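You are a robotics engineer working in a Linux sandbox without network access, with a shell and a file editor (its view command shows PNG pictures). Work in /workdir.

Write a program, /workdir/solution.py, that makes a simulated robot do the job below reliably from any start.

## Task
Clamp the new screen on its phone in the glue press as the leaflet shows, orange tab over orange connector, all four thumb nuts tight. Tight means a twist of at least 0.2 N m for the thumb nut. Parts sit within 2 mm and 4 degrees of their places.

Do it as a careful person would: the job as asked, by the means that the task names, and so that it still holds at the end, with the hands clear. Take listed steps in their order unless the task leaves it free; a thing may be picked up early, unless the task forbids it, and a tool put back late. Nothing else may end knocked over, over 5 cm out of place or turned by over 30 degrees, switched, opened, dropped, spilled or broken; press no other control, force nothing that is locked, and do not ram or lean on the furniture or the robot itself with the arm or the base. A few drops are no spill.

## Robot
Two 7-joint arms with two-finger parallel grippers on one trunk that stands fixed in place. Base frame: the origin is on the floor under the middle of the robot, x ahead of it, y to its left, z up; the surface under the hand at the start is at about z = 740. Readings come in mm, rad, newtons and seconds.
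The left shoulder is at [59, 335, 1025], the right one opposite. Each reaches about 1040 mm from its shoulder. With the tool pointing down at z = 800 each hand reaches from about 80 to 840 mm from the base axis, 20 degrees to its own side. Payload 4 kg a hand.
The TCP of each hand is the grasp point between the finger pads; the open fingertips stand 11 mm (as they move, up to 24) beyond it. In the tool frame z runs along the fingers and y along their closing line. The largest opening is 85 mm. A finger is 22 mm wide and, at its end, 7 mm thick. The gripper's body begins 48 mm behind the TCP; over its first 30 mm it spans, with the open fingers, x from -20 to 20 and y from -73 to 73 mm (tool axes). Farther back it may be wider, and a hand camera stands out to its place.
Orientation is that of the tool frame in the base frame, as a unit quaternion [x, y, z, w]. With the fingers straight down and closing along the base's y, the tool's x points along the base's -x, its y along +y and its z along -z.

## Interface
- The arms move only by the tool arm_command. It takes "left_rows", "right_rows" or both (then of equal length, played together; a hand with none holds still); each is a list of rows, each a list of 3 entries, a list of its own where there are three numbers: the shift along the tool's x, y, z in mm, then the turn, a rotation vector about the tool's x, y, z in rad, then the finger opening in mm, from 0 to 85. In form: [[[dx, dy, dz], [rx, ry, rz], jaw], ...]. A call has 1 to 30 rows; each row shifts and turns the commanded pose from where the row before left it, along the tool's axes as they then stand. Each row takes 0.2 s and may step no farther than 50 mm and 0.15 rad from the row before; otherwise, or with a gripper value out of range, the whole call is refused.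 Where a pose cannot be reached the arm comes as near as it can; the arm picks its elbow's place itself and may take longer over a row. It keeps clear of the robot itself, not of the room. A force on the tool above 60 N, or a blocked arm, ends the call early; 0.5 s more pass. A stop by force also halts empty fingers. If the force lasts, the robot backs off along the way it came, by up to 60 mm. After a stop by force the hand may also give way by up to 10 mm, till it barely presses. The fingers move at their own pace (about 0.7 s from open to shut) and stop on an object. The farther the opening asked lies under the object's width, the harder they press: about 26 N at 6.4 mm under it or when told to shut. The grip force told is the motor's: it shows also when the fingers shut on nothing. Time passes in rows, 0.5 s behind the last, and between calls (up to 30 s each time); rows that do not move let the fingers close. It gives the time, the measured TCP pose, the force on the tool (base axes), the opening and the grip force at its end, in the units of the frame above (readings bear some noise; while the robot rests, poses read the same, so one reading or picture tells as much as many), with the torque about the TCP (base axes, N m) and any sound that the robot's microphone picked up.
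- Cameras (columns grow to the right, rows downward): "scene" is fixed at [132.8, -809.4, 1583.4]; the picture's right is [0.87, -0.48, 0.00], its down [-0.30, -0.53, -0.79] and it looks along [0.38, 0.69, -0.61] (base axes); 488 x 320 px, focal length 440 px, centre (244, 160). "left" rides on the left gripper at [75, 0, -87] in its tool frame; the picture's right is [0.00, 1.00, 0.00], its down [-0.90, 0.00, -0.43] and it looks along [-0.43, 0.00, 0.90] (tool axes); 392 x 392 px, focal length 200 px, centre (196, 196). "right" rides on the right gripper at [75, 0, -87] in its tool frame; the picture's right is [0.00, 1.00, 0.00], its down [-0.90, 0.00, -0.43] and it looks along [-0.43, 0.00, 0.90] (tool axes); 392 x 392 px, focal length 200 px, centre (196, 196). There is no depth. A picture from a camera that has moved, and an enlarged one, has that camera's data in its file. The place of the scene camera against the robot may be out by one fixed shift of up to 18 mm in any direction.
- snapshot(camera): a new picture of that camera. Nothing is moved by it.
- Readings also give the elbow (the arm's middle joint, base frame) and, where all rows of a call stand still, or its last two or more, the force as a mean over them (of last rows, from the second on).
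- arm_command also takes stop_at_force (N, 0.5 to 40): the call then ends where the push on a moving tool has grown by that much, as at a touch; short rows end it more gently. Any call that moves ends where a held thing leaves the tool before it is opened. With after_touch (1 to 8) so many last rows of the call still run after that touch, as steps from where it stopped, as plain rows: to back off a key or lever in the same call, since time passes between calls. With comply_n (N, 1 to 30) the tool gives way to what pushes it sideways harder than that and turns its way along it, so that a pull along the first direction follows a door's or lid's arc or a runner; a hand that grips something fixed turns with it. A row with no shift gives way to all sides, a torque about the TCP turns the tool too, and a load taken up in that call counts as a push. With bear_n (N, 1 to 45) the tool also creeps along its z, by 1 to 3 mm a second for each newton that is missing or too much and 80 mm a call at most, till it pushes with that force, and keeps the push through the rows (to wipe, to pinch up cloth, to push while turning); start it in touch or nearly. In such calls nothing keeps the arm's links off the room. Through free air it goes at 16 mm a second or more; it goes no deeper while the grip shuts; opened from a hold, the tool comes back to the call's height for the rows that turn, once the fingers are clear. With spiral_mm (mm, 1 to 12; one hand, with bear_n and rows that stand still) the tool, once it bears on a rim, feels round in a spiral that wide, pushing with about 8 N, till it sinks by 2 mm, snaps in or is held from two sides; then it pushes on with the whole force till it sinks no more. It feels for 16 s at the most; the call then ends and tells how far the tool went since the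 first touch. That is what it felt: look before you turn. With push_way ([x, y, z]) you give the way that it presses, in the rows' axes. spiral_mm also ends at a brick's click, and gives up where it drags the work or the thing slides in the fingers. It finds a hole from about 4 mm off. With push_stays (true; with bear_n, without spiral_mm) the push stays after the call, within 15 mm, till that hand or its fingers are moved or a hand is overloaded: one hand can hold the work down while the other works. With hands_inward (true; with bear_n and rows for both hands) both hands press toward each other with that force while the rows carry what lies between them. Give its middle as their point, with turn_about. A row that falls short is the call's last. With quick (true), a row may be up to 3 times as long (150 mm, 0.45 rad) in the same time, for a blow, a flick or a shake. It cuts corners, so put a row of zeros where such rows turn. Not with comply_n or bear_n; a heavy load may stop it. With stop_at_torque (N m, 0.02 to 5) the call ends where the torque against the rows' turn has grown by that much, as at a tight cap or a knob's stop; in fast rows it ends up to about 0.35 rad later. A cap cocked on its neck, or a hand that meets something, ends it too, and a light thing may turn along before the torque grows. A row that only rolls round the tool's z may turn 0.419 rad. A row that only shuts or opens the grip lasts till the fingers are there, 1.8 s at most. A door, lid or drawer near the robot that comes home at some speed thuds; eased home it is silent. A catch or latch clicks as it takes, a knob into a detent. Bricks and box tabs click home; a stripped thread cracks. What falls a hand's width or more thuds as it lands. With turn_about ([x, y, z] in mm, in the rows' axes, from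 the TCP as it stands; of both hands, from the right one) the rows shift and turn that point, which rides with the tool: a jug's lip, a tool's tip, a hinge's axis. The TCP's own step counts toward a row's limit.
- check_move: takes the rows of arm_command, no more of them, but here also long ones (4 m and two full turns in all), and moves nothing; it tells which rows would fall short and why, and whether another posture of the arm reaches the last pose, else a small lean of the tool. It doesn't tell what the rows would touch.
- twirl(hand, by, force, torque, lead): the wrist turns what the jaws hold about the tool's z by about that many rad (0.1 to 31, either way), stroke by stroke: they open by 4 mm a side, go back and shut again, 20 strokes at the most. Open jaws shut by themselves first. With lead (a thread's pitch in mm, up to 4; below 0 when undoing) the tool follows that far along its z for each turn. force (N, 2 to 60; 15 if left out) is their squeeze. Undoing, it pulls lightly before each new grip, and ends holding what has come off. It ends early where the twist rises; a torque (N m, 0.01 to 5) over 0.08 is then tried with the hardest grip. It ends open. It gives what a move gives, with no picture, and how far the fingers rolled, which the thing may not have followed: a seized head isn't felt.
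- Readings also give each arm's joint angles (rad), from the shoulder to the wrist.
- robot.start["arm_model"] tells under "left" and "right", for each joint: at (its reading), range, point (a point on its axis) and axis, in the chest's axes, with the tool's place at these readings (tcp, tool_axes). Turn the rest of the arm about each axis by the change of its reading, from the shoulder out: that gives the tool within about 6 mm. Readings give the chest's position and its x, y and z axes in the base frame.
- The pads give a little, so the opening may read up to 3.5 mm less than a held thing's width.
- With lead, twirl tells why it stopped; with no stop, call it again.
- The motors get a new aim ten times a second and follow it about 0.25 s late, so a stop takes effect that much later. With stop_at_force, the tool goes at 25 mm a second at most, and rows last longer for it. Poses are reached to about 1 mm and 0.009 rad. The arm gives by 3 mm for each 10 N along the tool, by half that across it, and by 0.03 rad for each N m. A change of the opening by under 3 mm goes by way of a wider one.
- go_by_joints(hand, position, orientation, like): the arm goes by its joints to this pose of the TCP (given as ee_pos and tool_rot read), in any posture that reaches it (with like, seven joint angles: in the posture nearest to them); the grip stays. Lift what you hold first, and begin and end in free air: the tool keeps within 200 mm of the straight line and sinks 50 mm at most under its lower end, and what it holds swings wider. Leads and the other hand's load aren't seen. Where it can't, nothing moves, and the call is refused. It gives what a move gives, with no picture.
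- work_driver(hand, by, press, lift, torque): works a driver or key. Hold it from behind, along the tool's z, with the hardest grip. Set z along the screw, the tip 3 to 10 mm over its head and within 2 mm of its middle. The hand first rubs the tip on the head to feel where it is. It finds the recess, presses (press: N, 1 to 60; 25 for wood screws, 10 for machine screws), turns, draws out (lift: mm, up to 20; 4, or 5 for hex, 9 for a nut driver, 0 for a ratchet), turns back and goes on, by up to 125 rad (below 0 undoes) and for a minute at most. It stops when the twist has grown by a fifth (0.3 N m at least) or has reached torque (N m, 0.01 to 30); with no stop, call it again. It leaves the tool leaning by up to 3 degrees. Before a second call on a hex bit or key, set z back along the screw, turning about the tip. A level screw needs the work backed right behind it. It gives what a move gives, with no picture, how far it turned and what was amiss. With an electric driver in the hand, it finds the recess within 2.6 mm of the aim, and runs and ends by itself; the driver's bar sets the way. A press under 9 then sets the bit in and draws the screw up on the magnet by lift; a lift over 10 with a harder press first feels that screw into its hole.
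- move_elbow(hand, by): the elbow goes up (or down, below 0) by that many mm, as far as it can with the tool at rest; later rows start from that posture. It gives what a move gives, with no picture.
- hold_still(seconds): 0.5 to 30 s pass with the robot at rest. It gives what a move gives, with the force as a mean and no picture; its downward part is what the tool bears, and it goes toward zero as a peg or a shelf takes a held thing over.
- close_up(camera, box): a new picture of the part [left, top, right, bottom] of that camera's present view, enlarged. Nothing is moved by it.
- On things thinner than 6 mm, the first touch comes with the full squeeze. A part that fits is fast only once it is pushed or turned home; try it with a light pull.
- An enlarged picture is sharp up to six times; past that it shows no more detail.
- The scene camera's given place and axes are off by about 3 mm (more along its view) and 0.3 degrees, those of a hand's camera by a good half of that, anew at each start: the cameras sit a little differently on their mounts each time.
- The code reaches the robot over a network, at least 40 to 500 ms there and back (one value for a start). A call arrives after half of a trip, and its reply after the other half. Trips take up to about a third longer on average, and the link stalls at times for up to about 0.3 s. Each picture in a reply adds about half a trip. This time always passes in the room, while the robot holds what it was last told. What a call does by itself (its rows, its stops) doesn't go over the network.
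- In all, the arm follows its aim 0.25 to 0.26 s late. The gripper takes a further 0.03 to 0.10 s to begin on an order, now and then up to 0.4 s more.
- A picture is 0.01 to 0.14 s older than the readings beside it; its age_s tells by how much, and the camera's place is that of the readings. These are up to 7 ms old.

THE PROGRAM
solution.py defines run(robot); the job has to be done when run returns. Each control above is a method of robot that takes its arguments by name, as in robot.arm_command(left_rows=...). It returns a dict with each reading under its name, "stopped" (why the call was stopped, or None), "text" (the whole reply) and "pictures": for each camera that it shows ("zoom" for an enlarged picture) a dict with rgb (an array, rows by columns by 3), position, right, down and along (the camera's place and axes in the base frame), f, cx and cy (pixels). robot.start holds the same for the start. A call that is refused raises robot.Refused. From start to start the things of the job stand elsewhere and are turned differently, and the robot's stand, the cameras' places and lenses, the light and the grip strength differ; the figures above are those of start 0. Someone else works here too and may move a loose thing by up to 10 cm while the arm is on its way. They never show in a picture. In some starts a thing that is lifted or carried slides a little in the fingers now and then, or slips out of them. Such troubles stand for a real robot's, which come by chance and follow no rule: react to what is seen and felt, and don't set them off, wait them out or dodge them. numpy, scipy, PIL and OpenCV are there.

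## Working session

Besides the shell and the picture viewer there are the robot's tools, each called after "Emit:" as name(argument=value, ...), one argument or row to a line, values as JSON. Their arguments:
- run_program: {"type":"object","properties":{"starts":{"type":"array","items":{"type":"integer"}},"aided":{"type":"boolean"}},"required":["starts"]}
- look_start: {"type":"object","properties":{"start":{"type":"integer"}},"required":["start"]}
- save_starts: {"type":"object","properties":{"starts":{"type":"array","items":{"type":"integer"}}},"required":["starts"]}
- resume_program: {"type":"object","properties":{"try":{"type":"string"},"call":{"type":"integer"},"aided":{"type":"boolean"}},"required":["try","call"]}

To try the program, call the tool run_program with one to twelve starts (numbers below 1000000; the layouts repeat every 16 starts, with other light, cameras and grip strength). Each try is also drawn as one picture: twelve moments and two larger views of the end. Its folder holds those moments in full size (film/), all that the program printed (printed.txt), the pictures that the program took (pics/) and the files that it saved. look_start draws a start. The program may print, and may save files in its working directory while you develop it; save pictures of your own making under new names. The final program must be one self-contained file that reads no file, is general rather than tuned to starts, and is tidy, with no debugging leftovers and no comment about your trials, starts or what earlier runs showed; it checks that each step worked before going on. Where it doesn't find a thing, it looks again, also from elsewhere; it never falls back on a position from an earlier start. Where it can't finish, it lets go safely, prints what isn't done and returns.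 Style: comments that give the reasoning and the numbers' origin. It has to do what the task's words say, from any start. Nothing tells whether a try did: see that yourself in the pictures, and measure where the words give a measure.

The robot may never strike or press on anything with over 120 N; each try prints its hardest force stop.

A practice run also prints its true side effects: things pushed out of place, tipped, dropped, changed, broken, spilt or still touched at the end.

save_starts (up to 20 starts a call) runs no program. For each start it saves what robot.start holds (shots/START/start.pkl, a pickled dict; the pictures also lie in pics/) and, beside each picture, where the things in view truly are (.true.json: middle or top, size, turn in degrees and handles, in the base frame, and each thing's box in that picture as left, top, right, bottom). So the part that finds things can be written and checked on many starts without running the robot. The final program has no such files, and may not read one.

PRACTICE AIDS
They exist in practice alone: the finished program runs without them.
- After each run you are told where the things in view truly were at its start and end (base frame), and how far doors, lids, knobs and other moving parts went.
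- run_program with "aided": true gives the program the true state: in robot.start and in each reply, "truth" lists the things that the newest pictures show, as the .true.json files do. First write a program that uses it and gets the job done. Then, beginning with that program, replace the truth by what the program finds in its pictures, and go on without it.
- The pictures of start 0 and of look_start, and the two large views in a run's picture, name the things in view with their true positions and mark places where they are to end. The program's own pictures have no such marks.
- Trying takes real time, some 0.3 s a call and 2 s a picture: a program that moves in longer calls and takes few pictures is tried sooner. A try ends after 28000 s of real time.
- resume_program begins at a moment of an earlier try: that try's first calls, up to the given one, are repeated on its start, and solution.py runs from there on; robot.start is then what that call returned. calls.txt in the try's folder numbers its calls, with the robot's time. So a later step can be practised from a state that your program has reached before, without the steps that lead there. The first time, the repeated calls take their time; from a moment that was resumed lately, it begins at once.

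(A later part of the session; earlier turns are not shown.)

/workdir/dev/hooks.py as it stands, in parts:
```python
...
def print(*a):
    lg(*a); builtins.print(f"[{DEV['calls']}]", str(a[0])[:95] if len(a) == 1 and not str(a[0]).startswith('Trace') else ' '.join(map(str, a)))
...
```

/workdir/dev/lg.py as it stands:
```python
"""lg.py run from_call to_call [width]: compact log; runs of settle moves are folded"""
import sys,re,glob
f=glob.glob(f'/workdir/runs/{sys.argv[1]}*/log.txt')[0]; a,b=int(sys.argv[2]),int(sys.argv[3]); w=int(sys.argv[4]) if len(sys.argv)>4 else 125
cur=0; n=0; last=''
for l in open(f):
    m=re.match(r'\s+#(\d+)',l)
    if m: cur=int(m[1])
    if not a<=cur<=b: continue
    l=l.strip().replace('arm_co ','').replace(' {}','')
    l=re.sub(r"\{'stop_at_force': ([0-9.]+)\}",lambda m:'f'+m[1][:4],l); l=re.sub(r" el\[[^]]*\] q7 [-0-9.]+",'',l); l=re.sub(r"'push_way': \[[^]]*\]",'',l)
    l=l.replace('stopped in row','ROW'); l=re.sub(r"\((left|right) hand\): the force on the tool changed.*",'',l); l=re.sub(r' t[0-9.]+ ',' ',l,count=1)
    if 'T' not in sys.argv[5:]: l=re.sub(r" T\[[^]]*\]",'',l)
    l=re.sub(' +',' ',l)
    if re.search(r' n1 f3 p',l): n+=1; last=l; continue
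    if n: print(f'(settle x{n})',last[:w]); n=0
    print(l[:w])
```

```bash
cd /workdir; python3 dev/lg.py 017_start35 296 465 150 T | cut -c1-170
```

```text
#297 r n2 p[624.3 101.2 871.1] w34.0 g0.0 F[ 0. 0. -0.4] T[-0.01 0. -0.02]
#298 r n15 p[ 354.1 -482.8 1001.2] w34.0 g0.1 F[ 0.2 0.1 -0.6] T[ 0.02 -0.02 0. ]
#299 l n11 p[536.2 -37.9 867.3] w27.9 g0.1 F[-1.2 0.5 -0.9] T[-0.02 0. 0. ]
fit rubber buffer v[300] [530.93 -52.45 740.03] yaw -90.20 tilt [ 0. -0.] share 1.00 moved [ 6.93 -1.5 -0. ]
plan rubber buffer [530.93 -52.45] left cost 0.32 lean 0 hold [ 0. 0. 25.99] rolls 3.03 3.14
#301 l n3 p[532.9 -53.5 870.8] w27.9 g0.0 F[-0.2 -0.2 0.8] T[0.02 0.04 0. ]
#302 l n18 f6.0 p[531.8 -51.2 781.3] w27.9 g0.1 F[ 0. 0.1 -0.7] T[-0.03 0. 0.02]
fit rubber buffer v[300, 303] [531.12 -52.39 740.03] yaw -90.20 tilt [ 0. -0.] share 1.00 moved [-0.05 0.19 -0. ]
fit rubber buffer v[303] [531.3 -52.24 739.86] yaw -90.20 tilt [0.02 0.01] share 1.00 moved [-0.15 0.18 -0.16]
#304 l n5 f4 p[531.9 -52. 765.8] w27.9 g0.1 F[-0.5 -0.5 0.1] T[0. 0. 0.03]
(settle x2) #306 l n1 f3 p[531.7 -52.4 767. ] w27.9 g0.1 F[-0.5 0.2 0.1] T[-0.01 0.02 0.02]
#307 l n1 p[531.4 -52.4 766.5] w16.8 g32.1 F[ 0.2 -0.3 0.3] T[ 0.04 0. -0.02]
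#308 l n2 p[528.2 -53.6 847.5] w16.8 g31.3 F[-0.5 0.2 -0.3] T[-0.02 0. -0.01]
#309 l n6 p[674.5 143.5 849.2] w16.8 g31.2 F[0. 0.1 0.8] T[ 0.06 -0.01 -0.02]
fit rubber buffer v[310] [673.57 144.04 826.6 ] yaw -62.17 tilt [0.21 0.04] share 1.00 moved [-0.61 -0.27 3.89]
#311 l n5 f6.0 p[672.8 144.3 827.2] w16.8 g31.2 F[-0.5 -0.6 0.8] T[ 0. 0. -0.02]
fit rubber buffer v[312] [671.87 144.57 804.23] yaw -62.19 tilt [0.39 0. ] share 1.00 moved [0.18 0.19 0.38]
#313 l n1 f6.0 p[672.5 143.9 825.3] w16.8 g31.9 F[-0.1 0.6 -0.4] T[ 0.02 0. -0.01]
(settle x3) #316 l n1 f3 p[672.1 143.1 824.8] w16.8 g31.2 F[-0.3 -0.2 0.7] T[ 0. 0. -0.02]
#317 l n4 f3.0 p[672.7 144.3 820.7] w16.8 g31.4 F[-0.9 1.2 -0.5] T[ 0.02 0.03 -0.03]
#318 l n12 f6 p[672.3 144.3 809.1] w16.8 g31.4 F[0.3 0.6 0.7] T[ 0. 0.05 -0.01] ROW 12 
#319 l n1 f6.0 p[673.3 143.7 811.4] w16.8 g30.9 F[-0.2 -0.6 0.6] T[ 0.03 -0.01 -0.01]
fit rubber buffer v[320] [672.81 144.12 788.7 ] yaw -61.70 tilt [ 0.45 -0.03] share 0.97 moved [-0.01 -0.01 0. ]
#321 l n1 f6.0 p[672.8 142.9 812. ] w16.8 g31.2 F[-0.3 -0.7 0.2] T[0.03 0.02 0. ]
(settle x1) #322 l n1 f3 p[672.3 143.4 811.6] w16.8 g31.5 F[ 0.1 -0.6 0.4] T[-0.03 0.01 0.03]
#323 l n4 f3.0 p[671.8 143.7 809.2] w16.8 g31.7 F[-1. 0.3 1.6] T[0.02 0. 0.03]
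#324 l n4 f6 p[671.8 143.7 809.2] w16.8 g31.1 F[0. 0. 1.1] T[ 0.03 -0.01 0.03] ROW 4 
#325 l n1 f6.0 p[672.2 144.3 810.9] w16.8 g31.3 F[ 0.7 -1.8 -0.3] T[ 0.01 -0.03 0.01]
fit rubber buffer v[326] [672. 144.42 788.82] yaw -62.23 tilt [0.05 0.18] share 1.00 moved [ 0.01 -0.01 0. ]
#327 l n1 f6.0 p[672.5 144.3 811.9] w16.8 g30.9 F[ 0.4 -1. -0.2] T[-0.05 -0.03 0.03]
(settle x5) #332 l n1 f3 p[672.3 143. 811.1] w16.8 g32.2 F[ 1.8 1. -0.9] T[ 0. -0.02 -0.03]
#333 l n4 f3.0 p[672.2 142.8 809.1] w16.8 g31.3 F[-0.3 0.6 0.7] T[-0.02 0.01 -0.05] ROW 4 
#334 l n1 f6.0 p[672. 143.5 810.6] w16.8 g31.5 F[ 1.8 1.2 -0.7] T[ 0.01 -0.05 0. ]
fit rubber buffer v[335] [671.57 143.59 788.24] yaw -61.87 tilt [-0.1 -0.09] share 1.00 moved [-0.02 -0. -0.02]
#336 l n1 f6.0 p[671.9 143.5 810.9] w16.8 g31.1 F[ 3. 1.1 -0.9] T[ 0.02 -0.04 -0.02]
#337 l n4 f3.0 p[672. 143.6 809.3] w16.8 g31.9 F[1.5 0.2 1.3] T[ 0.01 0. -0.02] ROW 4 
#338 l n1 f6.0 p[671.9 143.7 809.4] w16.8 g31.5 F[ 2.3 -0.3 -0.9] T[ 0.01 -0.06 -0.03]
fit rubber buffer v[339] [671.55 143.98 787.2 ] yaw -61.89 tilt [-0.07 -0.09] share 1.00 moved [ 0. -0. 0.01]
#340 l n1 f6.0 p[671.9 143.6 809.7] w16.8 g31.1 F[ 1.8 1. -1.2] T[ 0.02 0. -0.01]
(settle x2) #342 l n1 f3 p[672. 143.3 809.8] w16.8 g31.6 F[ 2.1 1.8 -0.2] T[ 0.04 -0.06 -0.01]
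#343 l n4 f3.0 p[672.3 142.9 809.3] w16.8 g31.8 F[0.5 2.1 0.2] T[ 0.01 -0.02 0.02] ROW 4 
#344 l n1 f6.0 p[672.3 143.1 811.4] w16.8 g31.6 F[0.4 0.3 0.3] T[ 0.02 -0.02 0. ]
fit rubber buffer v[345] [671.79 143. 789.16] yaw -61.84 tilt [0.21 0.22] share 1.00 moved [-0.01 -0. -0. ]
#346 l n1 f6.0 p[672.8 144. 811.4] w16.8 g31.9 F[-0.3 -0.3 -0.7] T[ 0. -0.02 0.03]
(settle x1) #347 l n1 f3 p[672.6 143.8 811.3] w16.8 g31.0 F[-0.8 0.3 0. ] T[0. 0.01 0.03]
#348 l n4 f3.0 p[673.2 143.9 809. ] w16.8 g31.3 F[ 0.1 -0.1 0.3] T[-0.02 -0.03 -0.01]
#349 l n4 f6 p[672. 144.1 809.3] w16.8 g31.1 F[1. 0.2 0.2] T[-0.01 -0.02 0.01] ROW 4 
#350 l n1 f6.0 p[671.8 144.1 810.6] w16.8 g31.1 F[ 2.9 -1.7 -1.1] T[-0.03 -0.02 0.02]
fit rubber buffer v[351] [671.69 144.32 788.38] yaw -62.36 tilt [-0.01 -0.2 ] share 1.00 moved [-0. -0.01 -0.01]
#352 l n1 f6.0 p[671.8 143.8 810.8] w16.8 g31.7 F[1.2 0.5 0.8] T[0.02 0. 0.01]
(settle x4) #356 l n1 f3 p[672. 143.3 811. ] w16.8 g31.2 F[ 1.8 2.2 -0.7] T[ 0.04 -0.04 -0.01]
#357 l n4 f3.0 p[672.4 142.9 810.5] w16.8 g31.3 F[0.3 2.9 2.4] T[-0.01 -0.02 -0.01]
#358 l n5 f6 p[672.3 142.8 809.4] w16.8 g31.6 F[1. 1.4 0.7] T[ 0.02 -0.04 -0.02] ROW 5 
#359 l n1 f6.0 p[672.2 142.9 809.8] w16.8 g31.2 F[ 1.1 0.4 -0.5] T[0.02 0.02 0.01]
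fit rubber buffer v[360] [671.99 143.23 787.43] yaw -62.14 tilt [-0.01 -0. ] share 1.00 moved [-0.01 -0. -0.01]
#361 l n1 f6.0 p[671.7 143.5 811.3] w16.8 g31.6 F[ 1.8 0.5 -0.9] T[-0.02 -0.05 -0.02]
(settle x12) #373 l n1 f3 p[671.6 143.7 811.1] w16.4 g31.7 F[2.7 0.5 0.5] T[ 0. -0.09 -0.01]
#374 l n4 f3.0 p[671.7 143.9 809.5] w16.4 g31.2 F[1.6 0.1 0.3] T[-0.01 -0.01 -0.01] ROW 4 
#375 l n1 f6.0 p[671.6 143.9 809.6] w16.4 g31.3 F[ 3.6 -1. -1.5] T[-0.02 -0.05 -0.02]
fit rubber buffer v[376] [671.54 143.83 787.06] yaw -61.62 tilt [-0.09 0.01] share 1.00 moved [ 0.01 -0. -0. ]
#377 l n1 f6.0 p[671.7 143.9 809.7] w16.4 g31.2 F[0.3 0.1 0.2] T[ 0.03 -0.04 0.01]
(settle x5) #382 l n1 f3 p[672.1 144.2 809.3] w16.4 g31.1 F[-0.4 -0.4 0.1] T[0.02 0.03 0. ]
#383 l n4 f3.0 p[672.6 144.2 809.2] w16.4 g31.7 F[ 0. -0.4 0.9] T[ 0. -0.01 -0.01] ROW 4 
#384 l n1 f6.0 p[672.3 144.4 811.4] w16.4 g31.7 F[ 0.4 -0.1 -0.2] T[-0.01 0.02 0. ]
fit rubber buffer v[385] [672.26 144.61 788.82] yaw -62.15 tilt [ 0.08 -0.02] share 1.00 moved [-0. -0.01 -0.01]
#386 l n1 f6.0 p[671.6 143.4 811.1] w16.4 g31.3 F[ 2.2 0.4 -1. ] T[ 0.04 -0.04 0. ]
#387 l n4 f3.0 p[671.7 143.7 809.5] w16.4 g31.4 F[1.9 0.1 1.1] T[ 0.02 -0.05 0. ]
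#388 l n4 f6 p[671.8 143.7 809.3] w16.4 g31.4 F[1.4 0. 1.5] T[ 0.02 -0.05 -0.02] ROW 4 
#389 l n1 f6.0 p[671.8 143.8 810.8] w16.4 g31.5 F[ 1.1 -0.3 -0.6] T[0.02 0. 0.02]
fit rubber buffer v[390] [671.48 143.72 788.69] yaw -61.63 tilt [ 0.11 -0.04] share 1.00 moved [-0.02 -0.01 -0.02]
TROUBLE the rubber buffer does not go into its place call 390
put the buffers on the studs: the rubber buffer does not go into its place
#391 l n2 p[669.7 140.7 870.4] w16.4 g31.8 F[-0.2 -0.2 -0.6] T[-0.01 -0.03 0.02]
#392 l n5 p[500.4 8.1 873.9] w16.4 g31.4 F[-0.7 0.1 0.5] T[ 0.01 -0.05 -0.01]
#393 l n30 f4 p[499.1 11.7 780. ] w16.4 g31.3 F[ 0.1 -0.8 -1. ] T[ 0. 0.01 -0.03]
#394 l n9 f4 p[498.9 11.5 764.6] w16.4 g31.3 F[0.4 0.1 0.3] T[ 0.03 -0.01 -0.01] ROW 8 
#395 l n1 p[498.9 11.5 764.5] w24.6 g0.0 F[ 0.6 -0.1 1.1] T[-0.01 -0.02 0.01]
#396 l n3 p[500. 9.8 870.1] w60.1 g0.0 F[-0.3 -0.5 0.2] T[ 0.01 -0.01 -0.01]
#397 l n16 p[ 635.5 276.3 1036.9] w60.1 g0.1 F[ 0.3 -0.2 -1.1] T[0.05 0. 0. ]
#400 l n7 p[ 635.4 -16.7 1041.6] w60.1 g0.0 F[ 0. 0.7 -0.6] T[ 0.01 -0.01 0.01]
#403 l n11 p[ 389.1 368.7 1000.8] w60.1 g0.2 F[0.3 0.2 0. ] T[0.02 0.05 0.02]
#404 r n10 p[ 635.3 -314.3 1041. ] w60.0 g0.1 F[-0.2 -0.2 0.7] T[ 0.02 -0.03 0.02]
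fit parts board v[398, 399, 401, 402, 405, 406] [556.98 363.64 740.02] yaw 84.50 tilt [0. 0.] share 1.00 moved [ 0.77 0.65 -0. ]
fit rubber buffer v[399, 401, 402] [671.39 55.72 784.43] yaw -90.20 tilt [ 0. -0.] share 0.00 moved [0. 0. 0.]
fit rubber buffer v[399, 401, 402] [671.39 55.72 787.43] yaw -90.20 tilt [ 0. -0.] share 0.00 moved [0. 0. 0.]
fit rubber buffer v[399, 401, 402] [671.39 55.72 790.43] yaw -90.20 tilt [ 0. -0.] share 0.00 moved [0. 0. 0.]
fit rubber buffer v[399, 401, 402] [671.39 55.72 793.43] yaw -90.20 tilt [ 0. -0.] share 0.00 moved [0. 0. 0.]
fit rubber buffer v[399, 401, 402] [671.39 55.72 796.43] yaw -90.20 tilt [ 0. -0.] share 0.00 moved [0. 0. 0.]
fit rubber buffer v[399, 401, 402] [671.39 55.72 799.43] yaw -90.20 tilt [ 0. -0.] share 0.00 moved [0. 0. 0.]
fit rubber buffer v[399, 401, 402] [671.39 55.72 802.43] yaw -90.20 tilt [ 0. -0.] share 0.00 moved [0. 0. 0.]
fit rubber buffer v[402, 398, 401] [578.7 144.05 784.43] yaw -90.20 tilt [ 0. -0.] share 0.00 moved [0. 0. 0.]
fit rubber buffer v[402, 398, 401] [578.7 144.05 787.43] yaw -90.20 tilt [ 0. -0.] share 0.00 moved [ 0. -0. 0.]
fit rubber buffer v[402, 398, 401] [578.7 144.05 790.43] yaw -90.20 tilt [ 0. -0.] share 0.00 moved [0. 0. 0.]
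fit rubber buffer v[402, 398, 401] [578.7 144.05 793.43] yaw -90.20 tilt [ 0. -0.] share 0.00 moved [0. 0. 0.]
fit rubber buffer v[402, 398, 401] [578.7 144.05 796.43] yaw -90.20 tilt [ 0. -0.] share 0.00 moved [0. 0. 0.]
fit rubber buffer v[402, 398, 401] [578.7 144.05 799.43] yaw -90.20 tilt [ 0. -0.] share 0.00 moved [-0. 0. 0.]
fit rubber buffer v[402, 398, 401] [578.7 144.05 802.43] yaw -90.20 tilt [ 0. -0.] share 0.00 moved [0. 0. 0.]
fit rubber buffer v[399, 402, 401] [578.39 56.05 784.43] yaw -90.20 tilt [ 0. -0.] share 0.00 moved [0. 0. 0.]
fit rubber buffer v[399, 402, 401] [578.39 56.05 787.43] yaw -90.20 tilt [ 0. -0.] share 0.00 moved [0. 0. 0.]
fit rubber buffer v[399, 402, 401] [578.39 56.05 790.43] yaw -90.20 tilt [ 0. -0.] share 0.00 moved [ 0. -0. 0.]
fit rubber buffer v[399, 402, 401] [578.39 56.05 793.43] yaw -90.20 tilt [ 0. -0.] share 0.00 moved [0. 0. 0.]
fit rubber buffer v[399, 402, 401] [578.39 56.05 796.43] yaw -90.20 tilt [ 0. -0.] share 0.00 moved [0. 0. 0.]
fit rubber buffer v[399, 402, 401] [578.39 56.05 799.43] yaw -90.20 tilt [ 0. -0.] share 0.00 moved [0. 0. 0.]
fit rubber buffer v[399, 402, 401] [578.39 56.05 802.43] yaw -90.20 tilt [ 0. -0.] share 0.00 moved [0. 0. 0.]
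fit rubber buffer v[399, 401, 402] [671.7 143.72 784.43] yaw -90.20 tilt [ 0. -0.] share 0.00 moved [-0. 0. 0.]
fit rubber buffer v[399, 401, 402] [671.7 143.72 787.43] yaw -90.20 tilt [ 0. -0.] share 0.00 moved [ 0. 0. -0.]
fit rubber buffer v[399, 401, 402] [671.7 143.72 790.43] yaw -90.20 tilt [ 0. -0.] share 0.00 moved [-0. 0. 0.]
fit rubber buffer v[399, 401, 402] [671.7 143.72 793.43] yaw -90.20 tilt [ 0. -0.] share 0.00 moved [-0. 0. 0.]
fit rubber buffer v[399, 401, 402] [671.7 143.72 796.43] yaw -90.20 tilt [ 0. -0.] share 0.00 moved [0. 0. 0.]
fit rubber buffer v[399, 401, 402] [671.7 143.72 799.43] yaw -90.20 tilt [ 0. -0.] share 0.00 moved [-0. 0. -0.]
fit rubber buffer v[399, 401, 402] [671.7 143.72 802.43] yaw -90.20 tilt [ 0. -0.] share 0.00 moved [0. 0. 0.]
fit rubber buffer v[401, 402, 399] [696.45 189.05 740.03] yaw -90.20 tilt [-0. 0.] share 0.72 moved [ 0.22 0.27 -0. ]
fit rubber buffer v[406, 402, 401] [613.62 -39.23 740.03] yaw -90.20 tilt [0. 0.] share 0.58 moved [-0.1 -0.16 -0. ]
fit rubber buffer v[406, 402, 401] [612.91 -44.73 729.18] yaw -89.99 tilt [ 1.63 14.54] share 1.00 moved [ 5.4 -0.85 -10.84]
fit rubber buffer v[406, 402, 401] [498.02 11.69 740.03] yaw -90.20 tilt [0. 0.] share 0.79 moved [-0.03 0.35 -0. ]
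fit rubber buffer v[401, 406, 405] [ 437.59 -216.48 740.03] yaw -90.20 tilt [ 0. -0.] share 0.98 moved [ 0.48 -0.4 -0. ]
fit rubber buffer v[401, 402, 399] [696.45 189.05 740.03] yaw -90.20 tilt [-0. 0.] share 0.72 moved [ 5.61 2.25 -0. ]
fit rubber buffer v[406, 402, 401] [613.61 -39.23 740.03] yaw -90.20 tilt [0. 0.] share 0.58 moved [ 2.98 -0.62 -0. ]
fit rubber buffer v[406, 402, 401] [613.33 -41.55 742.2 ] yaw -89.79 tilt [ 2.47 18.17] share 1.00 moved [ 5.3 -0.9 -10.53]
fit rubber buffer v[406, 402, 401] [498.02 11.69 740.03] yaw -90.20 tilt [0. 0.] share 0.79 moved [ 1.32 -3.98 -0. ]
fit rubber buffer v[402, 398, 399] [689.2 208.4 740.03] yaw -90.20 tilt [0. 0.] share 0.00 moved [0. 0. 0.]
fit rubber buffer v[402, 398, 399] [689.24 208.66 783.41] yaw -90.23 tilt [-1.2 2.37] share 0.48 moved [-0.26 0.04 -2.07]
fit rubber buffer v[406, 402, 401] [615.5 -28. 740.03] yaw -90.20 tilt [0. 0.] share 0.00 moved [0. 0. 0.]
fit rubber buffer v[406, 402, 401] [614.58 -34.89 769.78] yaw -89.50 tilt [ 2.8 25.29] share 0.83 moved [ 6.89 -0.9 -15.7 ]
fit rubber buffer v[406, 402, 401] [513.6 17.2 740.03] yaw -90.20 tilt [0. 0.] share 0.00 moved [ 0. -0. 0.]
fit rubber buffer v[406, 402, 401] [510.98 16. 781.62] yaw -88.56 tilt [14.76 12.12] share 0.77 moved [ 1.21 -2.61 -3.86]
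fit rubber buffer v[401, 406, 405] [ 461. -219. 740.03] yaw -90.20 tilt [0. 0.] share 0.00 moved [0. 0. 0.]
fit rubber buffer v[401, 406, 405] [ 454.81 -217.86 776.58] yaw -91.83 tilt [22.23 -8.01] share 0.92 moved [-1.12 -6.19 -8.9 ]
fit rubber buffer v[402, 405, 406] [ 812. -393. 740.03] yaw -90.20 tilt [0. 0.] share 0.00 moved [0. 0. 0.]
fit rubber buffer v[402, 405, 406] [ 811.34 -395.26 786.8 ] yaw -90.19 tilt [-0.71 -1.42] share 0.29 moved [ 2.26 -0.65 1.32]
fit thumb nut v[399, 401, 402] [671.39 55.72 794.43] yaw -90.20 tilt [ 0. -0.] share 0.00 moved [0. 0. 0.]
fit thumb nut v[399, 401, 402] [671.39 55.72 797.43] yaw -90.20 tilt [ 0. -0.] share 0.00 moved [ 0. 0. -0.]
fit thumb nut v[399, 401, 402] [671.39 55.72 800.43] yaw -90.20 tilt [ 0. -0.] share 0.00 moved [0. 0. 0.]
fit thumb nut v[399, 401, 402] [671.39 55.72 803.43] yaw -90.20 tilt [ 0. -0.] share 0.00 moved [0. 0. 0.]
fit thumb nut v[399, 398, 401] [578.7 144.05 794.43] yaw -90.20 tilt [ 0. -0.] share 0.00 moved [0. 0. 0.]
fit thumb nut v[399, 398, 401] [578.7 144.05 797.43] yaw -90.20 tilt [ 0. -0.] share 0.00 moved [0. 0. 0.]
fit thumb nut v[399, 398, 401] [578.7 144.05 800.43] yaw -90.20 tilt [ 0. -0.] share 0.00 moved [ 0. -0. 0.]
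fit thumb nut v[399, 398, 401] [578.7 144.05 803.43] yaw -90.20 tilt [ 0. -0.] share 0.00 moved [ 0. -0. 0.]
fit thumb nut v[399, 402, 401] [578.39 56.05 794.43] yaw -90.20 tilt [ 0. -0.] share 0.00 moved [ 0. 0. -0.]
fit thumb nut v[399, 402, 401] [578.39 56.05 797.43] yaw -90.20 tilt [ 0. -0.] share 0.00 moved [0. 0. 0.]
fit thumb nut v[399, 402, 401] [578.39 56.05 800.43] yaw -90.20 tilt [ 0. -0.] share 0.00 moved [ 0. -0. 0.]
fit thumb nut v[399, 402, 401] [578.39 56.05 803.43] yaw -90.20 tilt [ 0. -0.] share 0.00 moved [ 0. -0. 0.]
fit thumb nut v[399, 401, 402] [671.7 143.72 794.43] yaw -90.20 tilt [ 0. -0.] share 0.00 moved [ 0. 0. -0.]
fit thumb nut v[399, 401, 402] [671.7 143.72 797.43] yaw -90.20 tilt [ 0. -0.] share 0.00 moved [-0. 0. 0.]
fit thumb nut v[399, 401, 402] [671.7 143.72 800.43] yaw -90.20 tilt [ 0. -0.] share 0.00 moved [0. 0. 0.]
fit thumb nut v[399, 401, 402] [671.7 143.72 803.43] yaw -90.20 tilt [ 0. -0.] share 0.00 moved [0. 0. 0.]
fit thumb nut v[399, 401, 402] [732.39 76.7 740.03] yaw -90.20 tilt [-0. -0.] share 1.00 moved [ 0.3 -0.18 -0. ]
fit thumb nut v[402, 405, 401] [ 584.54 -121.91 740.03] yaw -90.20 tilt [0. 0.] share 0.72 moved [ 0.41 -0.13 -0. ]
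fit thumb nut v[406, 401, 405] [ 538.84 -176.37 740.03] yaw -90.20 tilt [0. 0.] share 0.80 moved [ 0.67 -0.08 -0. ]
fit thumb nut v[406, 401, 402] [700.31 -22.48 740.03] yaw -90.20 tilt [-0. 0.] share 1.00 moved [ 1.97 0.82 -0. ]
fit thumb nut v[402, 405, 406] [ 727.23 -388.52 740.03] yaw -90.20 tilt [-0. -0.] share 0.25 moved [-3.47 -0.78 -0. ]
fit thumb nut v[402, 405, 406] [ 728.33 -388.29 738.88] yaw -90.16 tilt [-2.35 -2.23] share 0.27 moved [-3.71 0.32 -1.14]
fit thumb nut v[402, 405, 406] [ 832.12 -395.98 740.03] yaw -90.20 tilt [-0. 0.] share 0.46 moved [3.64 2.8 0. ]
fit thumb nut v[402, 405, 406] [ 832.41 -396.47 739.92] yaw -90.27 tilt [-3.16 2.6 ] share 0.46 moved [ 4.13 3.1 -0.11]
fit thumb nut v[402, 405, 406] [ 778.25 -396.47 740.03] yaw -90.20 tilt [-0. -0.] share 0.44 moved [ 4.47 0.27 -0. ]
fit thumb nut v[402, 405, 406] [ 779.07 -396.71 738.96] yaw -90.19 tilt [-2.25 -0.9 ] share 0.44 moved [ 4.7 1.09 -1.06]
fit thumb nut v[402, 405, 406] [ 678.03 -387.88 740.03] yaw -90.20 tilt [0. 0.] share 0.33 moved [-3.55 -1.98 -0. ]
fit thumb nut v[402, 405, 406] [ 676.87 -389.82 736.46] yaw -90.09 tilt [8.51 1.44] share 0.35 moved [-1.6 -3.14 -3.57]
fit thumb nut v[406, 401, 405] [ 538.84 -176.37 740.03] yaw -90.20 tilt [0. 0.] share 0.80 moved [-1.99 -2.8 -0. ]
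fit thumb nut v[402, 405, 401] [ 584.54 -121.91 740.03] yaw -90.20 tilt [0. 0.] share 0.72 moved [-5.34 -1.98 -0. ]
fit thumb nut v[402, 405, 406] [ 724.2 -387.85 740.03] yaw -90.20 tilt [-0. 0.] share 0.29 moved [ 1.35 0.2 -0. ]
fit thumb nut v[402, 405, 406] [ 725.71 -382.64 752.17] yaw -90.15 tilt [-2.7 -2.09] share 0.29 moved [-3.86 1.7 -0.56]
fit thumb nut v[405, 402, 406] [ 954. -204.5 740.03] yaw -90.20 tilt [0. 0.] share 0.00 moved [-0. 0. 0.]
fit thumb nut v[405, 402, 406] [ 954. -204.5 752.73] yaw -90.20 tilt [0. 0.] share 0.00 moved [-0. 0. 0.]
fit thumb nut v[402, 405, 406] [ 826.07 -388.4 740.03] yaw -90.20 tilt [-0. -0.] share 0.27 moved [ 0.39 2.07 -0. ]
fit thumb nut v[402, 405, 406] [ 826.14 -393.14 748.92] yaw -89.79 tilt [6.81 6.9 ] share 0.35 moved [ 5.13 2.16 -3.81]
fit thumb nut v[402, 405, 406] [ 677.87 -387.93 740.03] yaw -90.20 tilt [ 0. -0.] share 0.33 moved [ 1.27 -1.12 -0. ]
fit thumb nut v[402, 405, 406] [ 677.68 -382.54 752.97] yaw -90.21 tilt [ 1.36 -0.89] share 0.27 moved [-4.12 -1.33 0.25]
fit thumb nut v[402, 405, 406] [ 776.94 -388.15 740.03] yaw -90.20 tilt [-0. -0.] share 0.27 moved [1.25 3.61 0. ]
fit thumb nut v[402, 405, 406] [ 774.09 -390.26 750.71] yaw -90.20 tilt [ 0.09 -0.44] share 0.35 moved [ 3.36 0.77 -2.02]
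fit thumb nut v[402, 405, 401] [ 591. -138. 740.03] yaw -90.20 tilt [0. 0.] share 0.00 moved [-0. -0. 0.]
fit thumb nut v[402, 405, 401] [ 589.27 -133.61 783.02] yaw -90.23 tilt [ 4.97 -0.64] share 0.21 moved [-4.38 -1.74 -2.46]
fit thumb nut v[401, 406, 405] [ 541.09 -177.95 740.03] yaw -90.20 tilt [-0. 0.] share 0.22 moved [-5.77 -9.18 0. ]
fit thumb nut v[401, 406, 405] [ 546.11 -179.79 774.69] yaw -91.62 tilt [ 9.05 -16.63] share 0.83 moved [ -3.94 -4.16 -10.79]
fit thumb nut v[406, 402, 401] [589.33 -97.33 740.03] yaw -90.20 tilt [0. 0.] share 0.00 moved [ 0. -0. 0.]
fit thumb nut v[406, 402, 401] [588.1 -99.05 782.6 ] yaw -90.21 tilt [-1.26 0.87] share 0.38 moved [ 1.72 -1.23 -2.88]
fit thumb nut v[402, 405, 406] [ 807. -374. 740.03] yaw -90.20 tilt [0. 0.] share 0.00 moved [0. 0. 0.]
fit thumb nut v[402, 405, 406] [ 805.66 -379.34 785.41] yaw -90.22 tilt [ 5.99 -0.33] share 0.38 moved [ 5.34 -1.32 -0.07]
fit thumb nut v[402, 405, 406] [ 763. -374. 740.03] yaw -90.20 tilt [0. 0.] share 0.00 moved [-0. 0. 0.]
fit thumb nut v[402, 405, 406] [ 761.8 -371.48 784.86] yaw -89.88 tilt [4.53 8.05] share 0.21 moved [-2.51 -1.21 -0.62]
fit thumb nut v[402, 405, 406] [ 719. -374. 740.03] yaw -90.20 tilt [0. 0.] share 0.00 moved [0. 0. 0.]
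fit thumb nut v[402, 405, 406] [ 719.78 -368.59 785.54] yaw -90.19 tilt [-1.23 -1.14] share 0.25 moved [-5.41 0.76 0.06]
fit thumb nut v[402, 405, 406] [ 671.01 -372.22 740.03] yaw -90.20 tilt [-0. -0.] share 0.16 moved [-1.76 -4.99 -0. ]
fit thumb nut v[402, 405, 406] [ 677.39 -379.22 784.17] yaw -90.15 tilt [3.32 1.79] share 0.44 moved [ 5.22 1.41 -1.32]
fit thumb nut v[401, 398, 399] [603.39 172.11 752.03] yaw -90.20 tilt [ 0. -0.] share 0.18 moved [ 4.4 -4.09 0. ]
fit thumb nut v[401, 398, 399] [605.17 172.89 785.88] yaw -90.19 tilt [-2.97 -0.35] share 0.24 moved [ 3.61 -2.31 0.4 ]
fit thumb nut v[402, 398, 399] [640.32 172.33 752.03] yaw -90.20 tilt [-0. -0.] share 0.17 moved [ 4.49 -4.07 0. ]
fit thumb nut v[402, 398, 399] [645.68 172.76 785.81] yaw -90.20 tilt [2.39 0.14] share 0.19 moved [4.03 1.3 0.33]
== 7 put the buffers on the studs call 406 t 720 real 1041 cpu 148
plan rubber buffer [ 437.59 -216.48] None
plan rubber buffer [613.33 -41.55] left cost 0.68 lean 0 hold [ 0. 0. 25.99] rolls 2.15 3.14
plan rubber buffer [ 454.81 -217.86] left cost 4.34 lean 20 hold [-1.96 -3.39 28.3 ] rolls 3.57 3.14
plan rubber buffer [498.02 11.69] left cost 0.39 lean 0 hold [ 0. 0. 25.99] rolls 5.08 3.14
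#407 r n8 p[ 347.6 -481.7 1000.2] w60.0 g0.0 F[-1. 0.2 0.9] T[-0.02 0.04 -0.02]
#408 l n9 p[496.8 12.2 868.7] w28.0 g0.2 F[-0.8 0.5 0.1] T[ 0.01 0.01 -0.03]
fit rubber buffer v[409] [498.2 11.61 740.03] yaw -90.20 tilt [-0. 0.] share 0.98 moved [ 0.08 0.18 -0. ]
plan rubber buffer [498.2 11.61] left cost 0.37 lean 0 hold [ 0. 0. 25.99] rolls 4.81 3.14
#410 l n2 p[497.7 10.3 868.7] w28.0 g0.1 F[ 0.3 -0.3 -0.8] T[-0.03 0. 0. ]
#411 l n18 f6.0 p[499.4 11.1 780.2] w28.0 g0.0 F[-0.3 -0.5 0.2] T[-0.01 -0.03 0.04]
fit rubber buffer v[409, 412] [498.23 11.69 740.03] yaw -90.20 tilt [-0. 0.] share 0.77 moved [-0.08 0.04 -0. ]
fit rubber buffer v[409, 412] [498.05 11.19 738.17] yaw -90.19 tilt [-0.78 -1.58] share 0.97 moved [ 0.42 -0.14 -1.86]
fit rubber buffer v[412] [497.98 11.51 738.28] yaw -90.19 tilt [-0.78 -1.57] share 0.98 moved [-0.32 -0.08 0.11]
#413 l n6 f4 p[498. 9.5 763.9] w28.0 g0.0 F[0. 0.7 1.8] T[-0.03 0.01 -0.01]
(settle x7) #420 l n1 f3 p[498. 9.5 763.9] w28.0 g0.0 F[-0.6 0.8 1.8] T[-0.01 -0.03 0.01]
#421 l n1 p[498.3 9.5 764.4] w16.6 g32.0 F[1. 0.2 2.6] T[-0.04 0.07 0.01]
#422 l n2 p[500.5 6.5 847.5] w16.6 g32.3 F[-0.2 0.7 -0.3] T[-0.02 0.01 -0.01]
#423 l n10 p[667.1 146.2 851.2] w16.6 g32.1 F[ 1.2 -0.7 -0.8] T[-0.01 0.02 -0.02]
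fit rubber buffer v[424] [668.42 146.49 826.47] yaw -166.60 tilt [ 0.31 -0.01] share 1.00 moved [-0.05 1.15 1.53]
#425 l n5 f6.0 p[671.2 145.6 828.5] w16.6 g32.6 F[ 0.3 -0.6 -0.5] T[0. 0.02 0. ]
fit rubber buffer v[426] [672.49 144.8 803.87] yaw -167.06 tilt [ 0.42 -0.05] share 1.00 moved [-0.12 0.08 0.24]
#427 l n1 f6.0 p[671.2 145.2 826.2] w16.6 g32.3 F[-0.3 0. 1. ] T[-0.04 0.04 -0.01]
(settle x5) #432 l n1 f3 p[670.4 144.5 826.3] w16.6 g31.9 F[-0.9 0. -0.4] T[-0.03 -0.02 0.02]
#433 l n4 f3.0 p[670.7 144.3 823.8] w16.6 g32.4 F[ 0.4 0.3 -0.8] T[ 0. -0.01 -0.04]
#434 l n12 f6 p[670.6 143.8 816.1] w16.6 g32.2 F[ 1.6 -0.4 -0.2] T[-0.02 -0.03 0.04] ROW 9 
#435 l n1 f6.0 p[670.2 144. 817.7] w16.6 g32.2 F[ 2.3 -0.8 -0.2] T[-0.04 -0.12 0. ]
fit rubber buffer v[436] [671.54 143.73 793.28] yaw -167.05 tilt [-0. 0.07] share 1.00 moved [ 0.01 -0.01 -0. ]
#437 l n1 f6.0 p[670.1 144.2 817.8] w16.6 g31.7 F[ 2.3 0.7 -1.3] T[ 0.02 -0.07 -0.01]
#438 l n4 f3.0 p[670.2 143.8 816.5] w16.6 g32.4 F[1.4 0.1 1.4] T[ 0. 0. -0.03] ROW 4 
#439 l n1 f6.0 p[670.5 143.4 817.9] w16.6 g32.3 F[-0.4 0.4 0.5] T[ 0.02 0.03 -0.01]
fit rubber buffer v[440] [672.06 143.04 792.79] yaw -167.06 tilt [0.24 0.02] share 0.97 moved [ 0.03 -0.02 -0.04]
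#441 l n1 f6.0 p[670.6 143.3 818.1] w16.6 g32.1 F[ 0.7 -0.1 0.1] T[0.01 0.02 0.01]
(settle x2) #443 l n1 f3 p[670.3 144.2 817.8] w16.6 g31.9 F[ 1.6 0.7 -0.5] T[ 0. -0.03 0.01]
#444 l n4 f3.0 p[670.2 143.9 816.6] w16.6 g32.0 F[-0.1 1.4 0.8] T[ 0.02 -0.04 0. ] ROW 4 
#445 l n1 f6.0 p[669.9 144.2 817.3] w16.6 g32.0 F[ 2.7 0.6 -2.2] T[ 0. -0.04 0. ]
fit rubber buffer v[446] [671.31 143.83 792.66] yaw -167.06 tilt [ 0.25 -0.03] share 0.97 moved [-0.01 0. 0.02]
#447 l n1 f6.0 p[670. 144.1 817.7] w16.6 g32.2 F[ 0.5 0.5 -0.1] T[-0.04 0.01 -0.01]
(settle x2) #449 l n1 f3 p[670.2 145. 816.9] w16.6 g32.7 F[-0.4 -1.3 0.2] T[-0.02 -0.02 0.02]
#450 l n4 f3.0 p[670.6 145.2 816.4] w16.6 g31.9 F[ 0.5 -0.1 0.5] T[-0.01 -0.04 -0.02] ROW 4 
#451 l n1 f6.0 p[670.1 144.8 817.2] w16.6 g32.6 F[ 2.1 -0.5 -2.2] T[ 0.02 -0.07 0.01]
fit rubber buffer v[452] [671.85 144.02 792.87] yaw -166.56 tilt [0.25 0.02] share 0.97 moved [-0.02 0.01 0.04]
#453 l n1 f6.0 p[670. 144.6 818. ] w16.6 g32.4 F[ 2.2 -0.6 -0.4] T[-0.04 -0.02 -0.03]
(settle x1) #454 l n1 f3 p[670. 144.4 818. ] w16.6 g31.9 F[ 2. -0.2 0.4] T[ 0.02 -0.06 0.01]
#455 l n4 f3.0 p[669.7 144.3 816.7] w16.6 g31.9 F[ 2.9 -0.9 1.2] T[-0.05 -0.07 0.02] ROW 4 
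#456 l n1 f6.0 p[669.9 144.6 816.9] w16.6 g32.0 F[ 2. -1.3 -1.1] T[-0.08 -0.07 -0.01]
fit rubber buffer v[457] [671.62 144.39 792.18] yaw -166.99 tilt [-0.03 -0.32] share 1.00 moved [ 0.03 -0.01 -0.04]
#458 l n1 f6.0 p[670.6 144.5 815.8] w16.6 g31.6 F[-0.6 -0.6 0.9] T[ 0.05 -0.01 0.01]
(settle x2) #460 l n1 f3 p[670.2 143.7 817.5] w16.6 g32.2 F[0.2 0.3 0.4] T[ 0. -0.03 -0.01]
#461 l n4 f3.0 p[670.7 143.5 813.4] w16.6 g31.7 F[-0.1 0.1 0.2] T[-0.05 -0.05 -0.03]
#462 l n5 f6 p[670.9 143.5 809.2] w16.6 g32.5 F[ 0.2 -0.1 0.5] T[-0.01 0. 0.01] ROW 5 
#463 l n1 p[671.8 143.2 809.2] w26.0 g0.1 F[ 0.2 -0.4 -0.8] T[-0.01 0.02 0.02]
#464 l n1 p[670.6 142.3 826.8] w26.0 g0.0 F[ 0.2 0. -0.3] T[ 0. -0.01 0.02]
fit rubber buffer v[465] [671.97 143.17 784.54] yaw -166.94 tilt [0.01 0. ] share 1.00 moved [-0.14 0.6 0.11]
-> rubber buffer [-43.45 46.77 32.51] [671.97 143.17 784.54] yaw -166.94 tilt [0.01 0. ]
== 8 put the buffers on the studs call 465 t 817 real 1148 cpu 154
plan rubber buffer [ 437.59 -216.48] None
plan rubber buffer [613.33 -41.55] left cost 0.45 lean 0 hold [ 0. 0. 25.99] rolls 2.15 3.14
plan rubber buffer [ 454.81 -217.86] right cost 4.26 lean 20 hold [-0. -3.91 28.3 ] rolls 2.85 3.14
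```

```bash
cd /workdir; python3 - <<'E'
import glob,re
for f in sorted(glob.glob('runs/017_*/log.txt')):
    st={}; order=[]
    for l in open(f):
        m=re.match(r'== (\d+) .* call (\d+)',l)
        if m: st.setdefault(int(m[1]),int(m[2]))
    k=sorted(st)
    print(f[9:16],' '.join(f'{st[b]-st[a]:4d}' for a,b in zip(k,k[1:])))
E
python3 dev/lg.py 017_start45 267 358 150 | grep -v "^fit rubber buffer v\[[0-9]*,"| cut -c1-130 | head -100
```

```text
start32   28   42   19  238   21    0   23   19   22   37   49   22   32   22   20   57   39   38   42   16   15   11   13   23   19   14
start33   28   71   44  201   17   19   23   20   19   92   31   28   17   21   19   49   51   46   56   17   19   16   13   14   10   16
start35   27   48   59  114   18    0   30  169   32   50   29   22   25   21   26   59   56   56   45   15   17   10   14   15   13   20
start36   28   29   23   81   20    0   38   18   19   29   24   20   19   21   18   43   40   44   48   16   25   16   14   16   13   12
start37   29   35   24  100   24   23   25   29   22   29   30   28   22  284   19  149   47   46  101   11   23   11   11   15   12   13
start38   28   23   37  129   22    0   27   21   23   23   38   24   29   25   24   45   40   46   52   14   16   15   14    9   10   12
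start39   28   27   26  523   27    0   29   45  172   38   27   22   23   25   20   58   56   51   48   22   26   21   10   12   11   14
start40   28   18   21  100   31   21   23   20   20   22   24   18   19   21   20   41   47   42   39   18   17   25   17   10   12   11
start43   28   24   18   91   36    0   23   19   27   35   19   29   23   21   19   44   48   57   60   14   20   18   21   19    8   19
start44   28   31   18  110   21    0   27   40   19   23   41   17   17   23   25   50   49   43   42   26   18   26   14   13   21   13
start45   29   50   25   40   21    0   26   19   21   36  125   20   35   17   18   43   47   40   38   18   21   11   16   12   15   16
start46   28   18   20   40   17    0   32   25   22   21   24   20   22   20   20   42   48   49   44   13   18   20    8   11   10   12
#268 l n1 p[478.9 93.3 869.3] w25.7 g0.0 F[-0.4 0.6 0.5]
#269 l n8 p[ 389.2 369.4 1001.3] w25.7 g0.0 F[ 0.3 -0.1 0.2]
#270 r n10 p[482.4 -91.9 867. ] w28.0 g0.0 F[-0.4 0. 0. ]
fit rubber buffer v[271] [481.06 -91.78 739.84] yaw -89.88 tilt [0. 0.] share 1.00 moved [-1. -0.22 -0. ]
plan rubber buffer [481.06 -91.78] right cost -0.17 lean 0 hold [ 0. 0. 25.99] rolls 3.15 3.14
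#272 r n18 f6.0 p[480. -90.9 779.5] w28.0 g0.1 F[ 0.5 0.1 -0.1]
fit rubber buffer v[273] [481.04 -91.39 739.82] yaw -89.88 tilt [-0. 0.02] share 1.00 moved [-0.22 -0.01 -0.02]
#274 r n5 f4 p[480.4 -90.6 766.4] w28.0 g0.0 F[-0.3 -0.1 -0.4]
(settle x3) #277 r n1 f3 p[481.1 -92.3 765.1] w28.0 g0.0 F[ 0.9 -0.3 -0.5]
#278 r n1 p[481.2 -91.3 766. ] w16.7 g24.4 F[ 0.8 -1.4 -0.4]
#279 r n2 p[479.7 -90.9 850. ] w16.7 g24.9 F[-0.2 -0.3 0. ]
#280 r n3 p[478.5 6.7 850. ] w16.7 g24.4 F[ 0.6 -0.3 0. ]
fit rubber buffer v[281] [478.98 7.48 824.51] yaw -81.16 tilt [ 0.13 -0.11] share 1.00 moved [-1.02 0.73 0.79]
#282 r n5 f6.0 p[478.1 5.3 828.6] w16.7 g25.0 F[ 0.2 -1.3 0.2]
fit rubber buffer v[283] [478.77 6.11 803.49] yaw -81.19 tilt [ 0.22 -0.05] share 1.00 moved [-0.06 0.07 0.13]
#284 r n1 f6.0 p[478.2 5.5 826.6] w16.7 g24.7 F[-0.1 0.5 0.2]
(settle x4) #288 r n1 f3 p[477.7 4.6 826.9] w16.7 g24.7 F[-0.7 0.9 -0.3]
#289 r n4 f3.0 p[478. 5. 823.5] w16.7 g24.5 F[ 0.3 -0.4 -0.8]
#290 r n12 f6 p[478.2 4.7 817.3] w16.7 g24.8 F[-1. -0.2 0.9] ROW 9 
#291 r n1 f6.0 p[478.2 5. 819.2] w16.7 g24.3 F[-1.9 0.1 -0.9]
fit rubber buffer v[292] [478.75 5.91 793.59] yaw -81.17 tilt [ 0.32 -0.11] share 1.00 moved [ 0. -0.02 -0.01]
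#293 r n1 f6.0 p[478. 5.1 819.3] w16.7 g25.0 F[-1.1 0.8 0.7]
#294 r n4 f3.0 p[478. 5.1 817.3] w16.7 g24.6 F[-0.9 -0.5 2.5]
#295 r n8 f6 p[477.9 5.1 817.3] w16.7 g24.5 F[ 0. -0.7 0.7] ROW 4 
#296 r n1 f6.0 p[477.8 4.8 819.6] w16.7 g25.0 F[ 0. -0.7 0.3]
fit rubber buffer v[297] [478.38 5.55 794.37] yaw -81.17 tilt [0.02 0.26] share 1.00 moved [-0.01 0.03 0.04]
#298 r n1 f6.0 p[477.9 4.7 819.9] w16.7 g24.9 F[-1. 1.5 -1.3]
(settle x2) #300 r n1 f3 p[478.2 4.8 820.3] w16.7 g24.3 F[-1.9 2.2 -1.2]
#301 r n4 f3.0 p[478.1 4.9 819.5] w16.7 g24.7 F[-0.1 0.8 -0.6] ROW 4 
#302 r n1 f6.0 p[478. 5. 821.4] w16.7 g24.9 F[-1.8 1.8 -1.5]
fit rubber buffer v[303] [478.69 5.69 796.12] yaw -81.12 tilt [0.19 0.18] share 1.00 moved [-0.01 -0.01 -0.01]
#304 r n1 f6.0 p[477.9 5. 821.5] w16.7 g25.0 F[-1.3 1. -0.2]
#305 r n4 f3.0 p[477.9 5. 818.5] w16.7 g25.3 F[-0.5 0.6 -0.1]
#306 r n9 f6 p[478.1 5.2 817.3] w16.7 g24.5 F[0.4 0.4 0.1] ROW 5 
#307 r n1 f6.0 p[478.2 5.1 819.5] w16.7 g24.2 F[-0.2 0.5 -0.1]
fit rubber buffer v[308] [478.69 5.81 794.25] yaw -81.17 tilt [0.13 0.26] share 1.00 moved [ 0.01 -0. -0. ]
#309 r n1 f6.0 p[477.4 4.4 819.2] w16.7 g25.2 F[0.8 0.3 0.5]
#310 r n4 f3.0 p[477.9 4.7 817.2] w16.7 g25.1 F[1. 0.9 0.1] ROW 4 
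#311 r n1 f6.0 p[477.7 4.5 819.5] w16.7 g25.0 F[-0.5 0. -1.3]
fit rubber buffer v[312] [478.24 5.64 794.11] yaw -81.16 tilt [-0.16 -0.11] share 1.00 moved [-0. -0. -0.01]
#313 r n1 f6.0 p[478.1 4.8 819.5] w16.7 g24.7 F[-1.8 0.4 0.2]
#314 r n4 f3.0 p[478.1 4.8 817.3] w16.7 g24.7 F[-0.1 0. 0.6] ROW 4 
#315 r n1 f6.0 p[477.8 5. 819.5] w16.7 g25.2 F[-0.1 1. -0.7]
fit rubber buffer v[316] [478.6 5.92 794.03] yaw -81.16 tilt [-0.1 -0.09] share 1.00 moved [ 0.01 -0.01 -0.01]
#317 r n1 f6.0 p[477.8 4.9 819.5] w16.7 g24.5 F[-1.6 1.5 0.1]
(settle x15) #332 r n1 f3 p[477.4 4.6 819.8] w16.7 g25.2 F[-1.3 3.5 0.4]
#333 r n4 f3.0 p[477.6 4.6 818.3] w16.7 g25.3 F[-2.6 2.9 2.2]
#334 r n8 f6 p[477.7 4.8 817.4] w16.7 g24.6 F[-2.8 2.2 -0.2] ROW 4 
#335 r n1 f6.0 p[477.7 4.6 818.1] w16.7 g25.0 F[-1.6 4. -2.8]
fit rubber buffer v[336] [478.31 5.47 792.79] yaw -81.08 tilt [-0.09 0. ] share 1.00 moved [-0.01 -0.02 -0.01]
#337 r n1 f6.0 p[477.7 4.7 818.3] w16.7 g24.1 F[-1.1 1.9 -0.8]
(settle x8) #345 r n1 f3 p[477.9 5.3 818.4] w16.7 g24.7 F[-1.1 -1. 0. ]
#346 r n4 f3.0 p[478.1 5.6 817.3] w16.7 g24.9 F[-0.3 0.8 0.3] ROW 4 
#347 r n1 f6.0 p[478.2 5. 819.3] w16.7 g25.1 F[-1.4 -0.1 -0.1]
fit rubber buffer v[348] [478.64 5.8 793.9 ] yaw -81.12 tilt [0.12 0.15] share 1.00 moved [0.01 0. 0. ]
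#349 r n1 f6.0 p[478.2 5.1 819.3] w16.7 g24.9 F[-2.8 -1.3 0.4]
#350 r n4 f3.0 p[478.1 5.2 819.1] w16.7 g24.7 F[-1.2 0.3 -0.5] ROW 3 
#351 r n1 f6.0 p[478.1 5.3 820.3] w16.7 g24.7 F[-2.1 0.8 -2.6]
fit rubber buffer v[352] [478.77 6.04 795.15] yaw -81.10 tilt [0.25 0.23] share 1.00 moved [-0.01 0. 0.01]
#353 r n1 f6.0 p[478. 5.3 820.5] w16.7 g24.8 F[-1.3 -0.2 -0.6]
(settle x1) #354 r n1 f3 p[477.4 4.6 820.6] w16.7 g25.0 F[-0.2 1.3 -0.3]
#355 r n4 f3.0 p[477.7 4.9 817.3] w16.7 g24.3 F[ 0.3 -0.1 1.8]
#356 r n8 f6 p[477.7 4.9 817.3] w16.7 g24.5 F[0.2 1.3 1. ] ROW 4 
#357 r n1 f6.0 p[477.5 4.7 819.2] w16.7 g24.7 F[-0.6 -0.8 -0.2]
fit rubber buffer v[358] [478.37 5.75 793.78] yaw -81.15 tilt [0.07 0.16] share 1.00 moved [0. 0. 0.01]
TROUBLE the rubber buffer does not go into its place call 358
put the buffers on the studs: the rubber buffer does not go into its place
```

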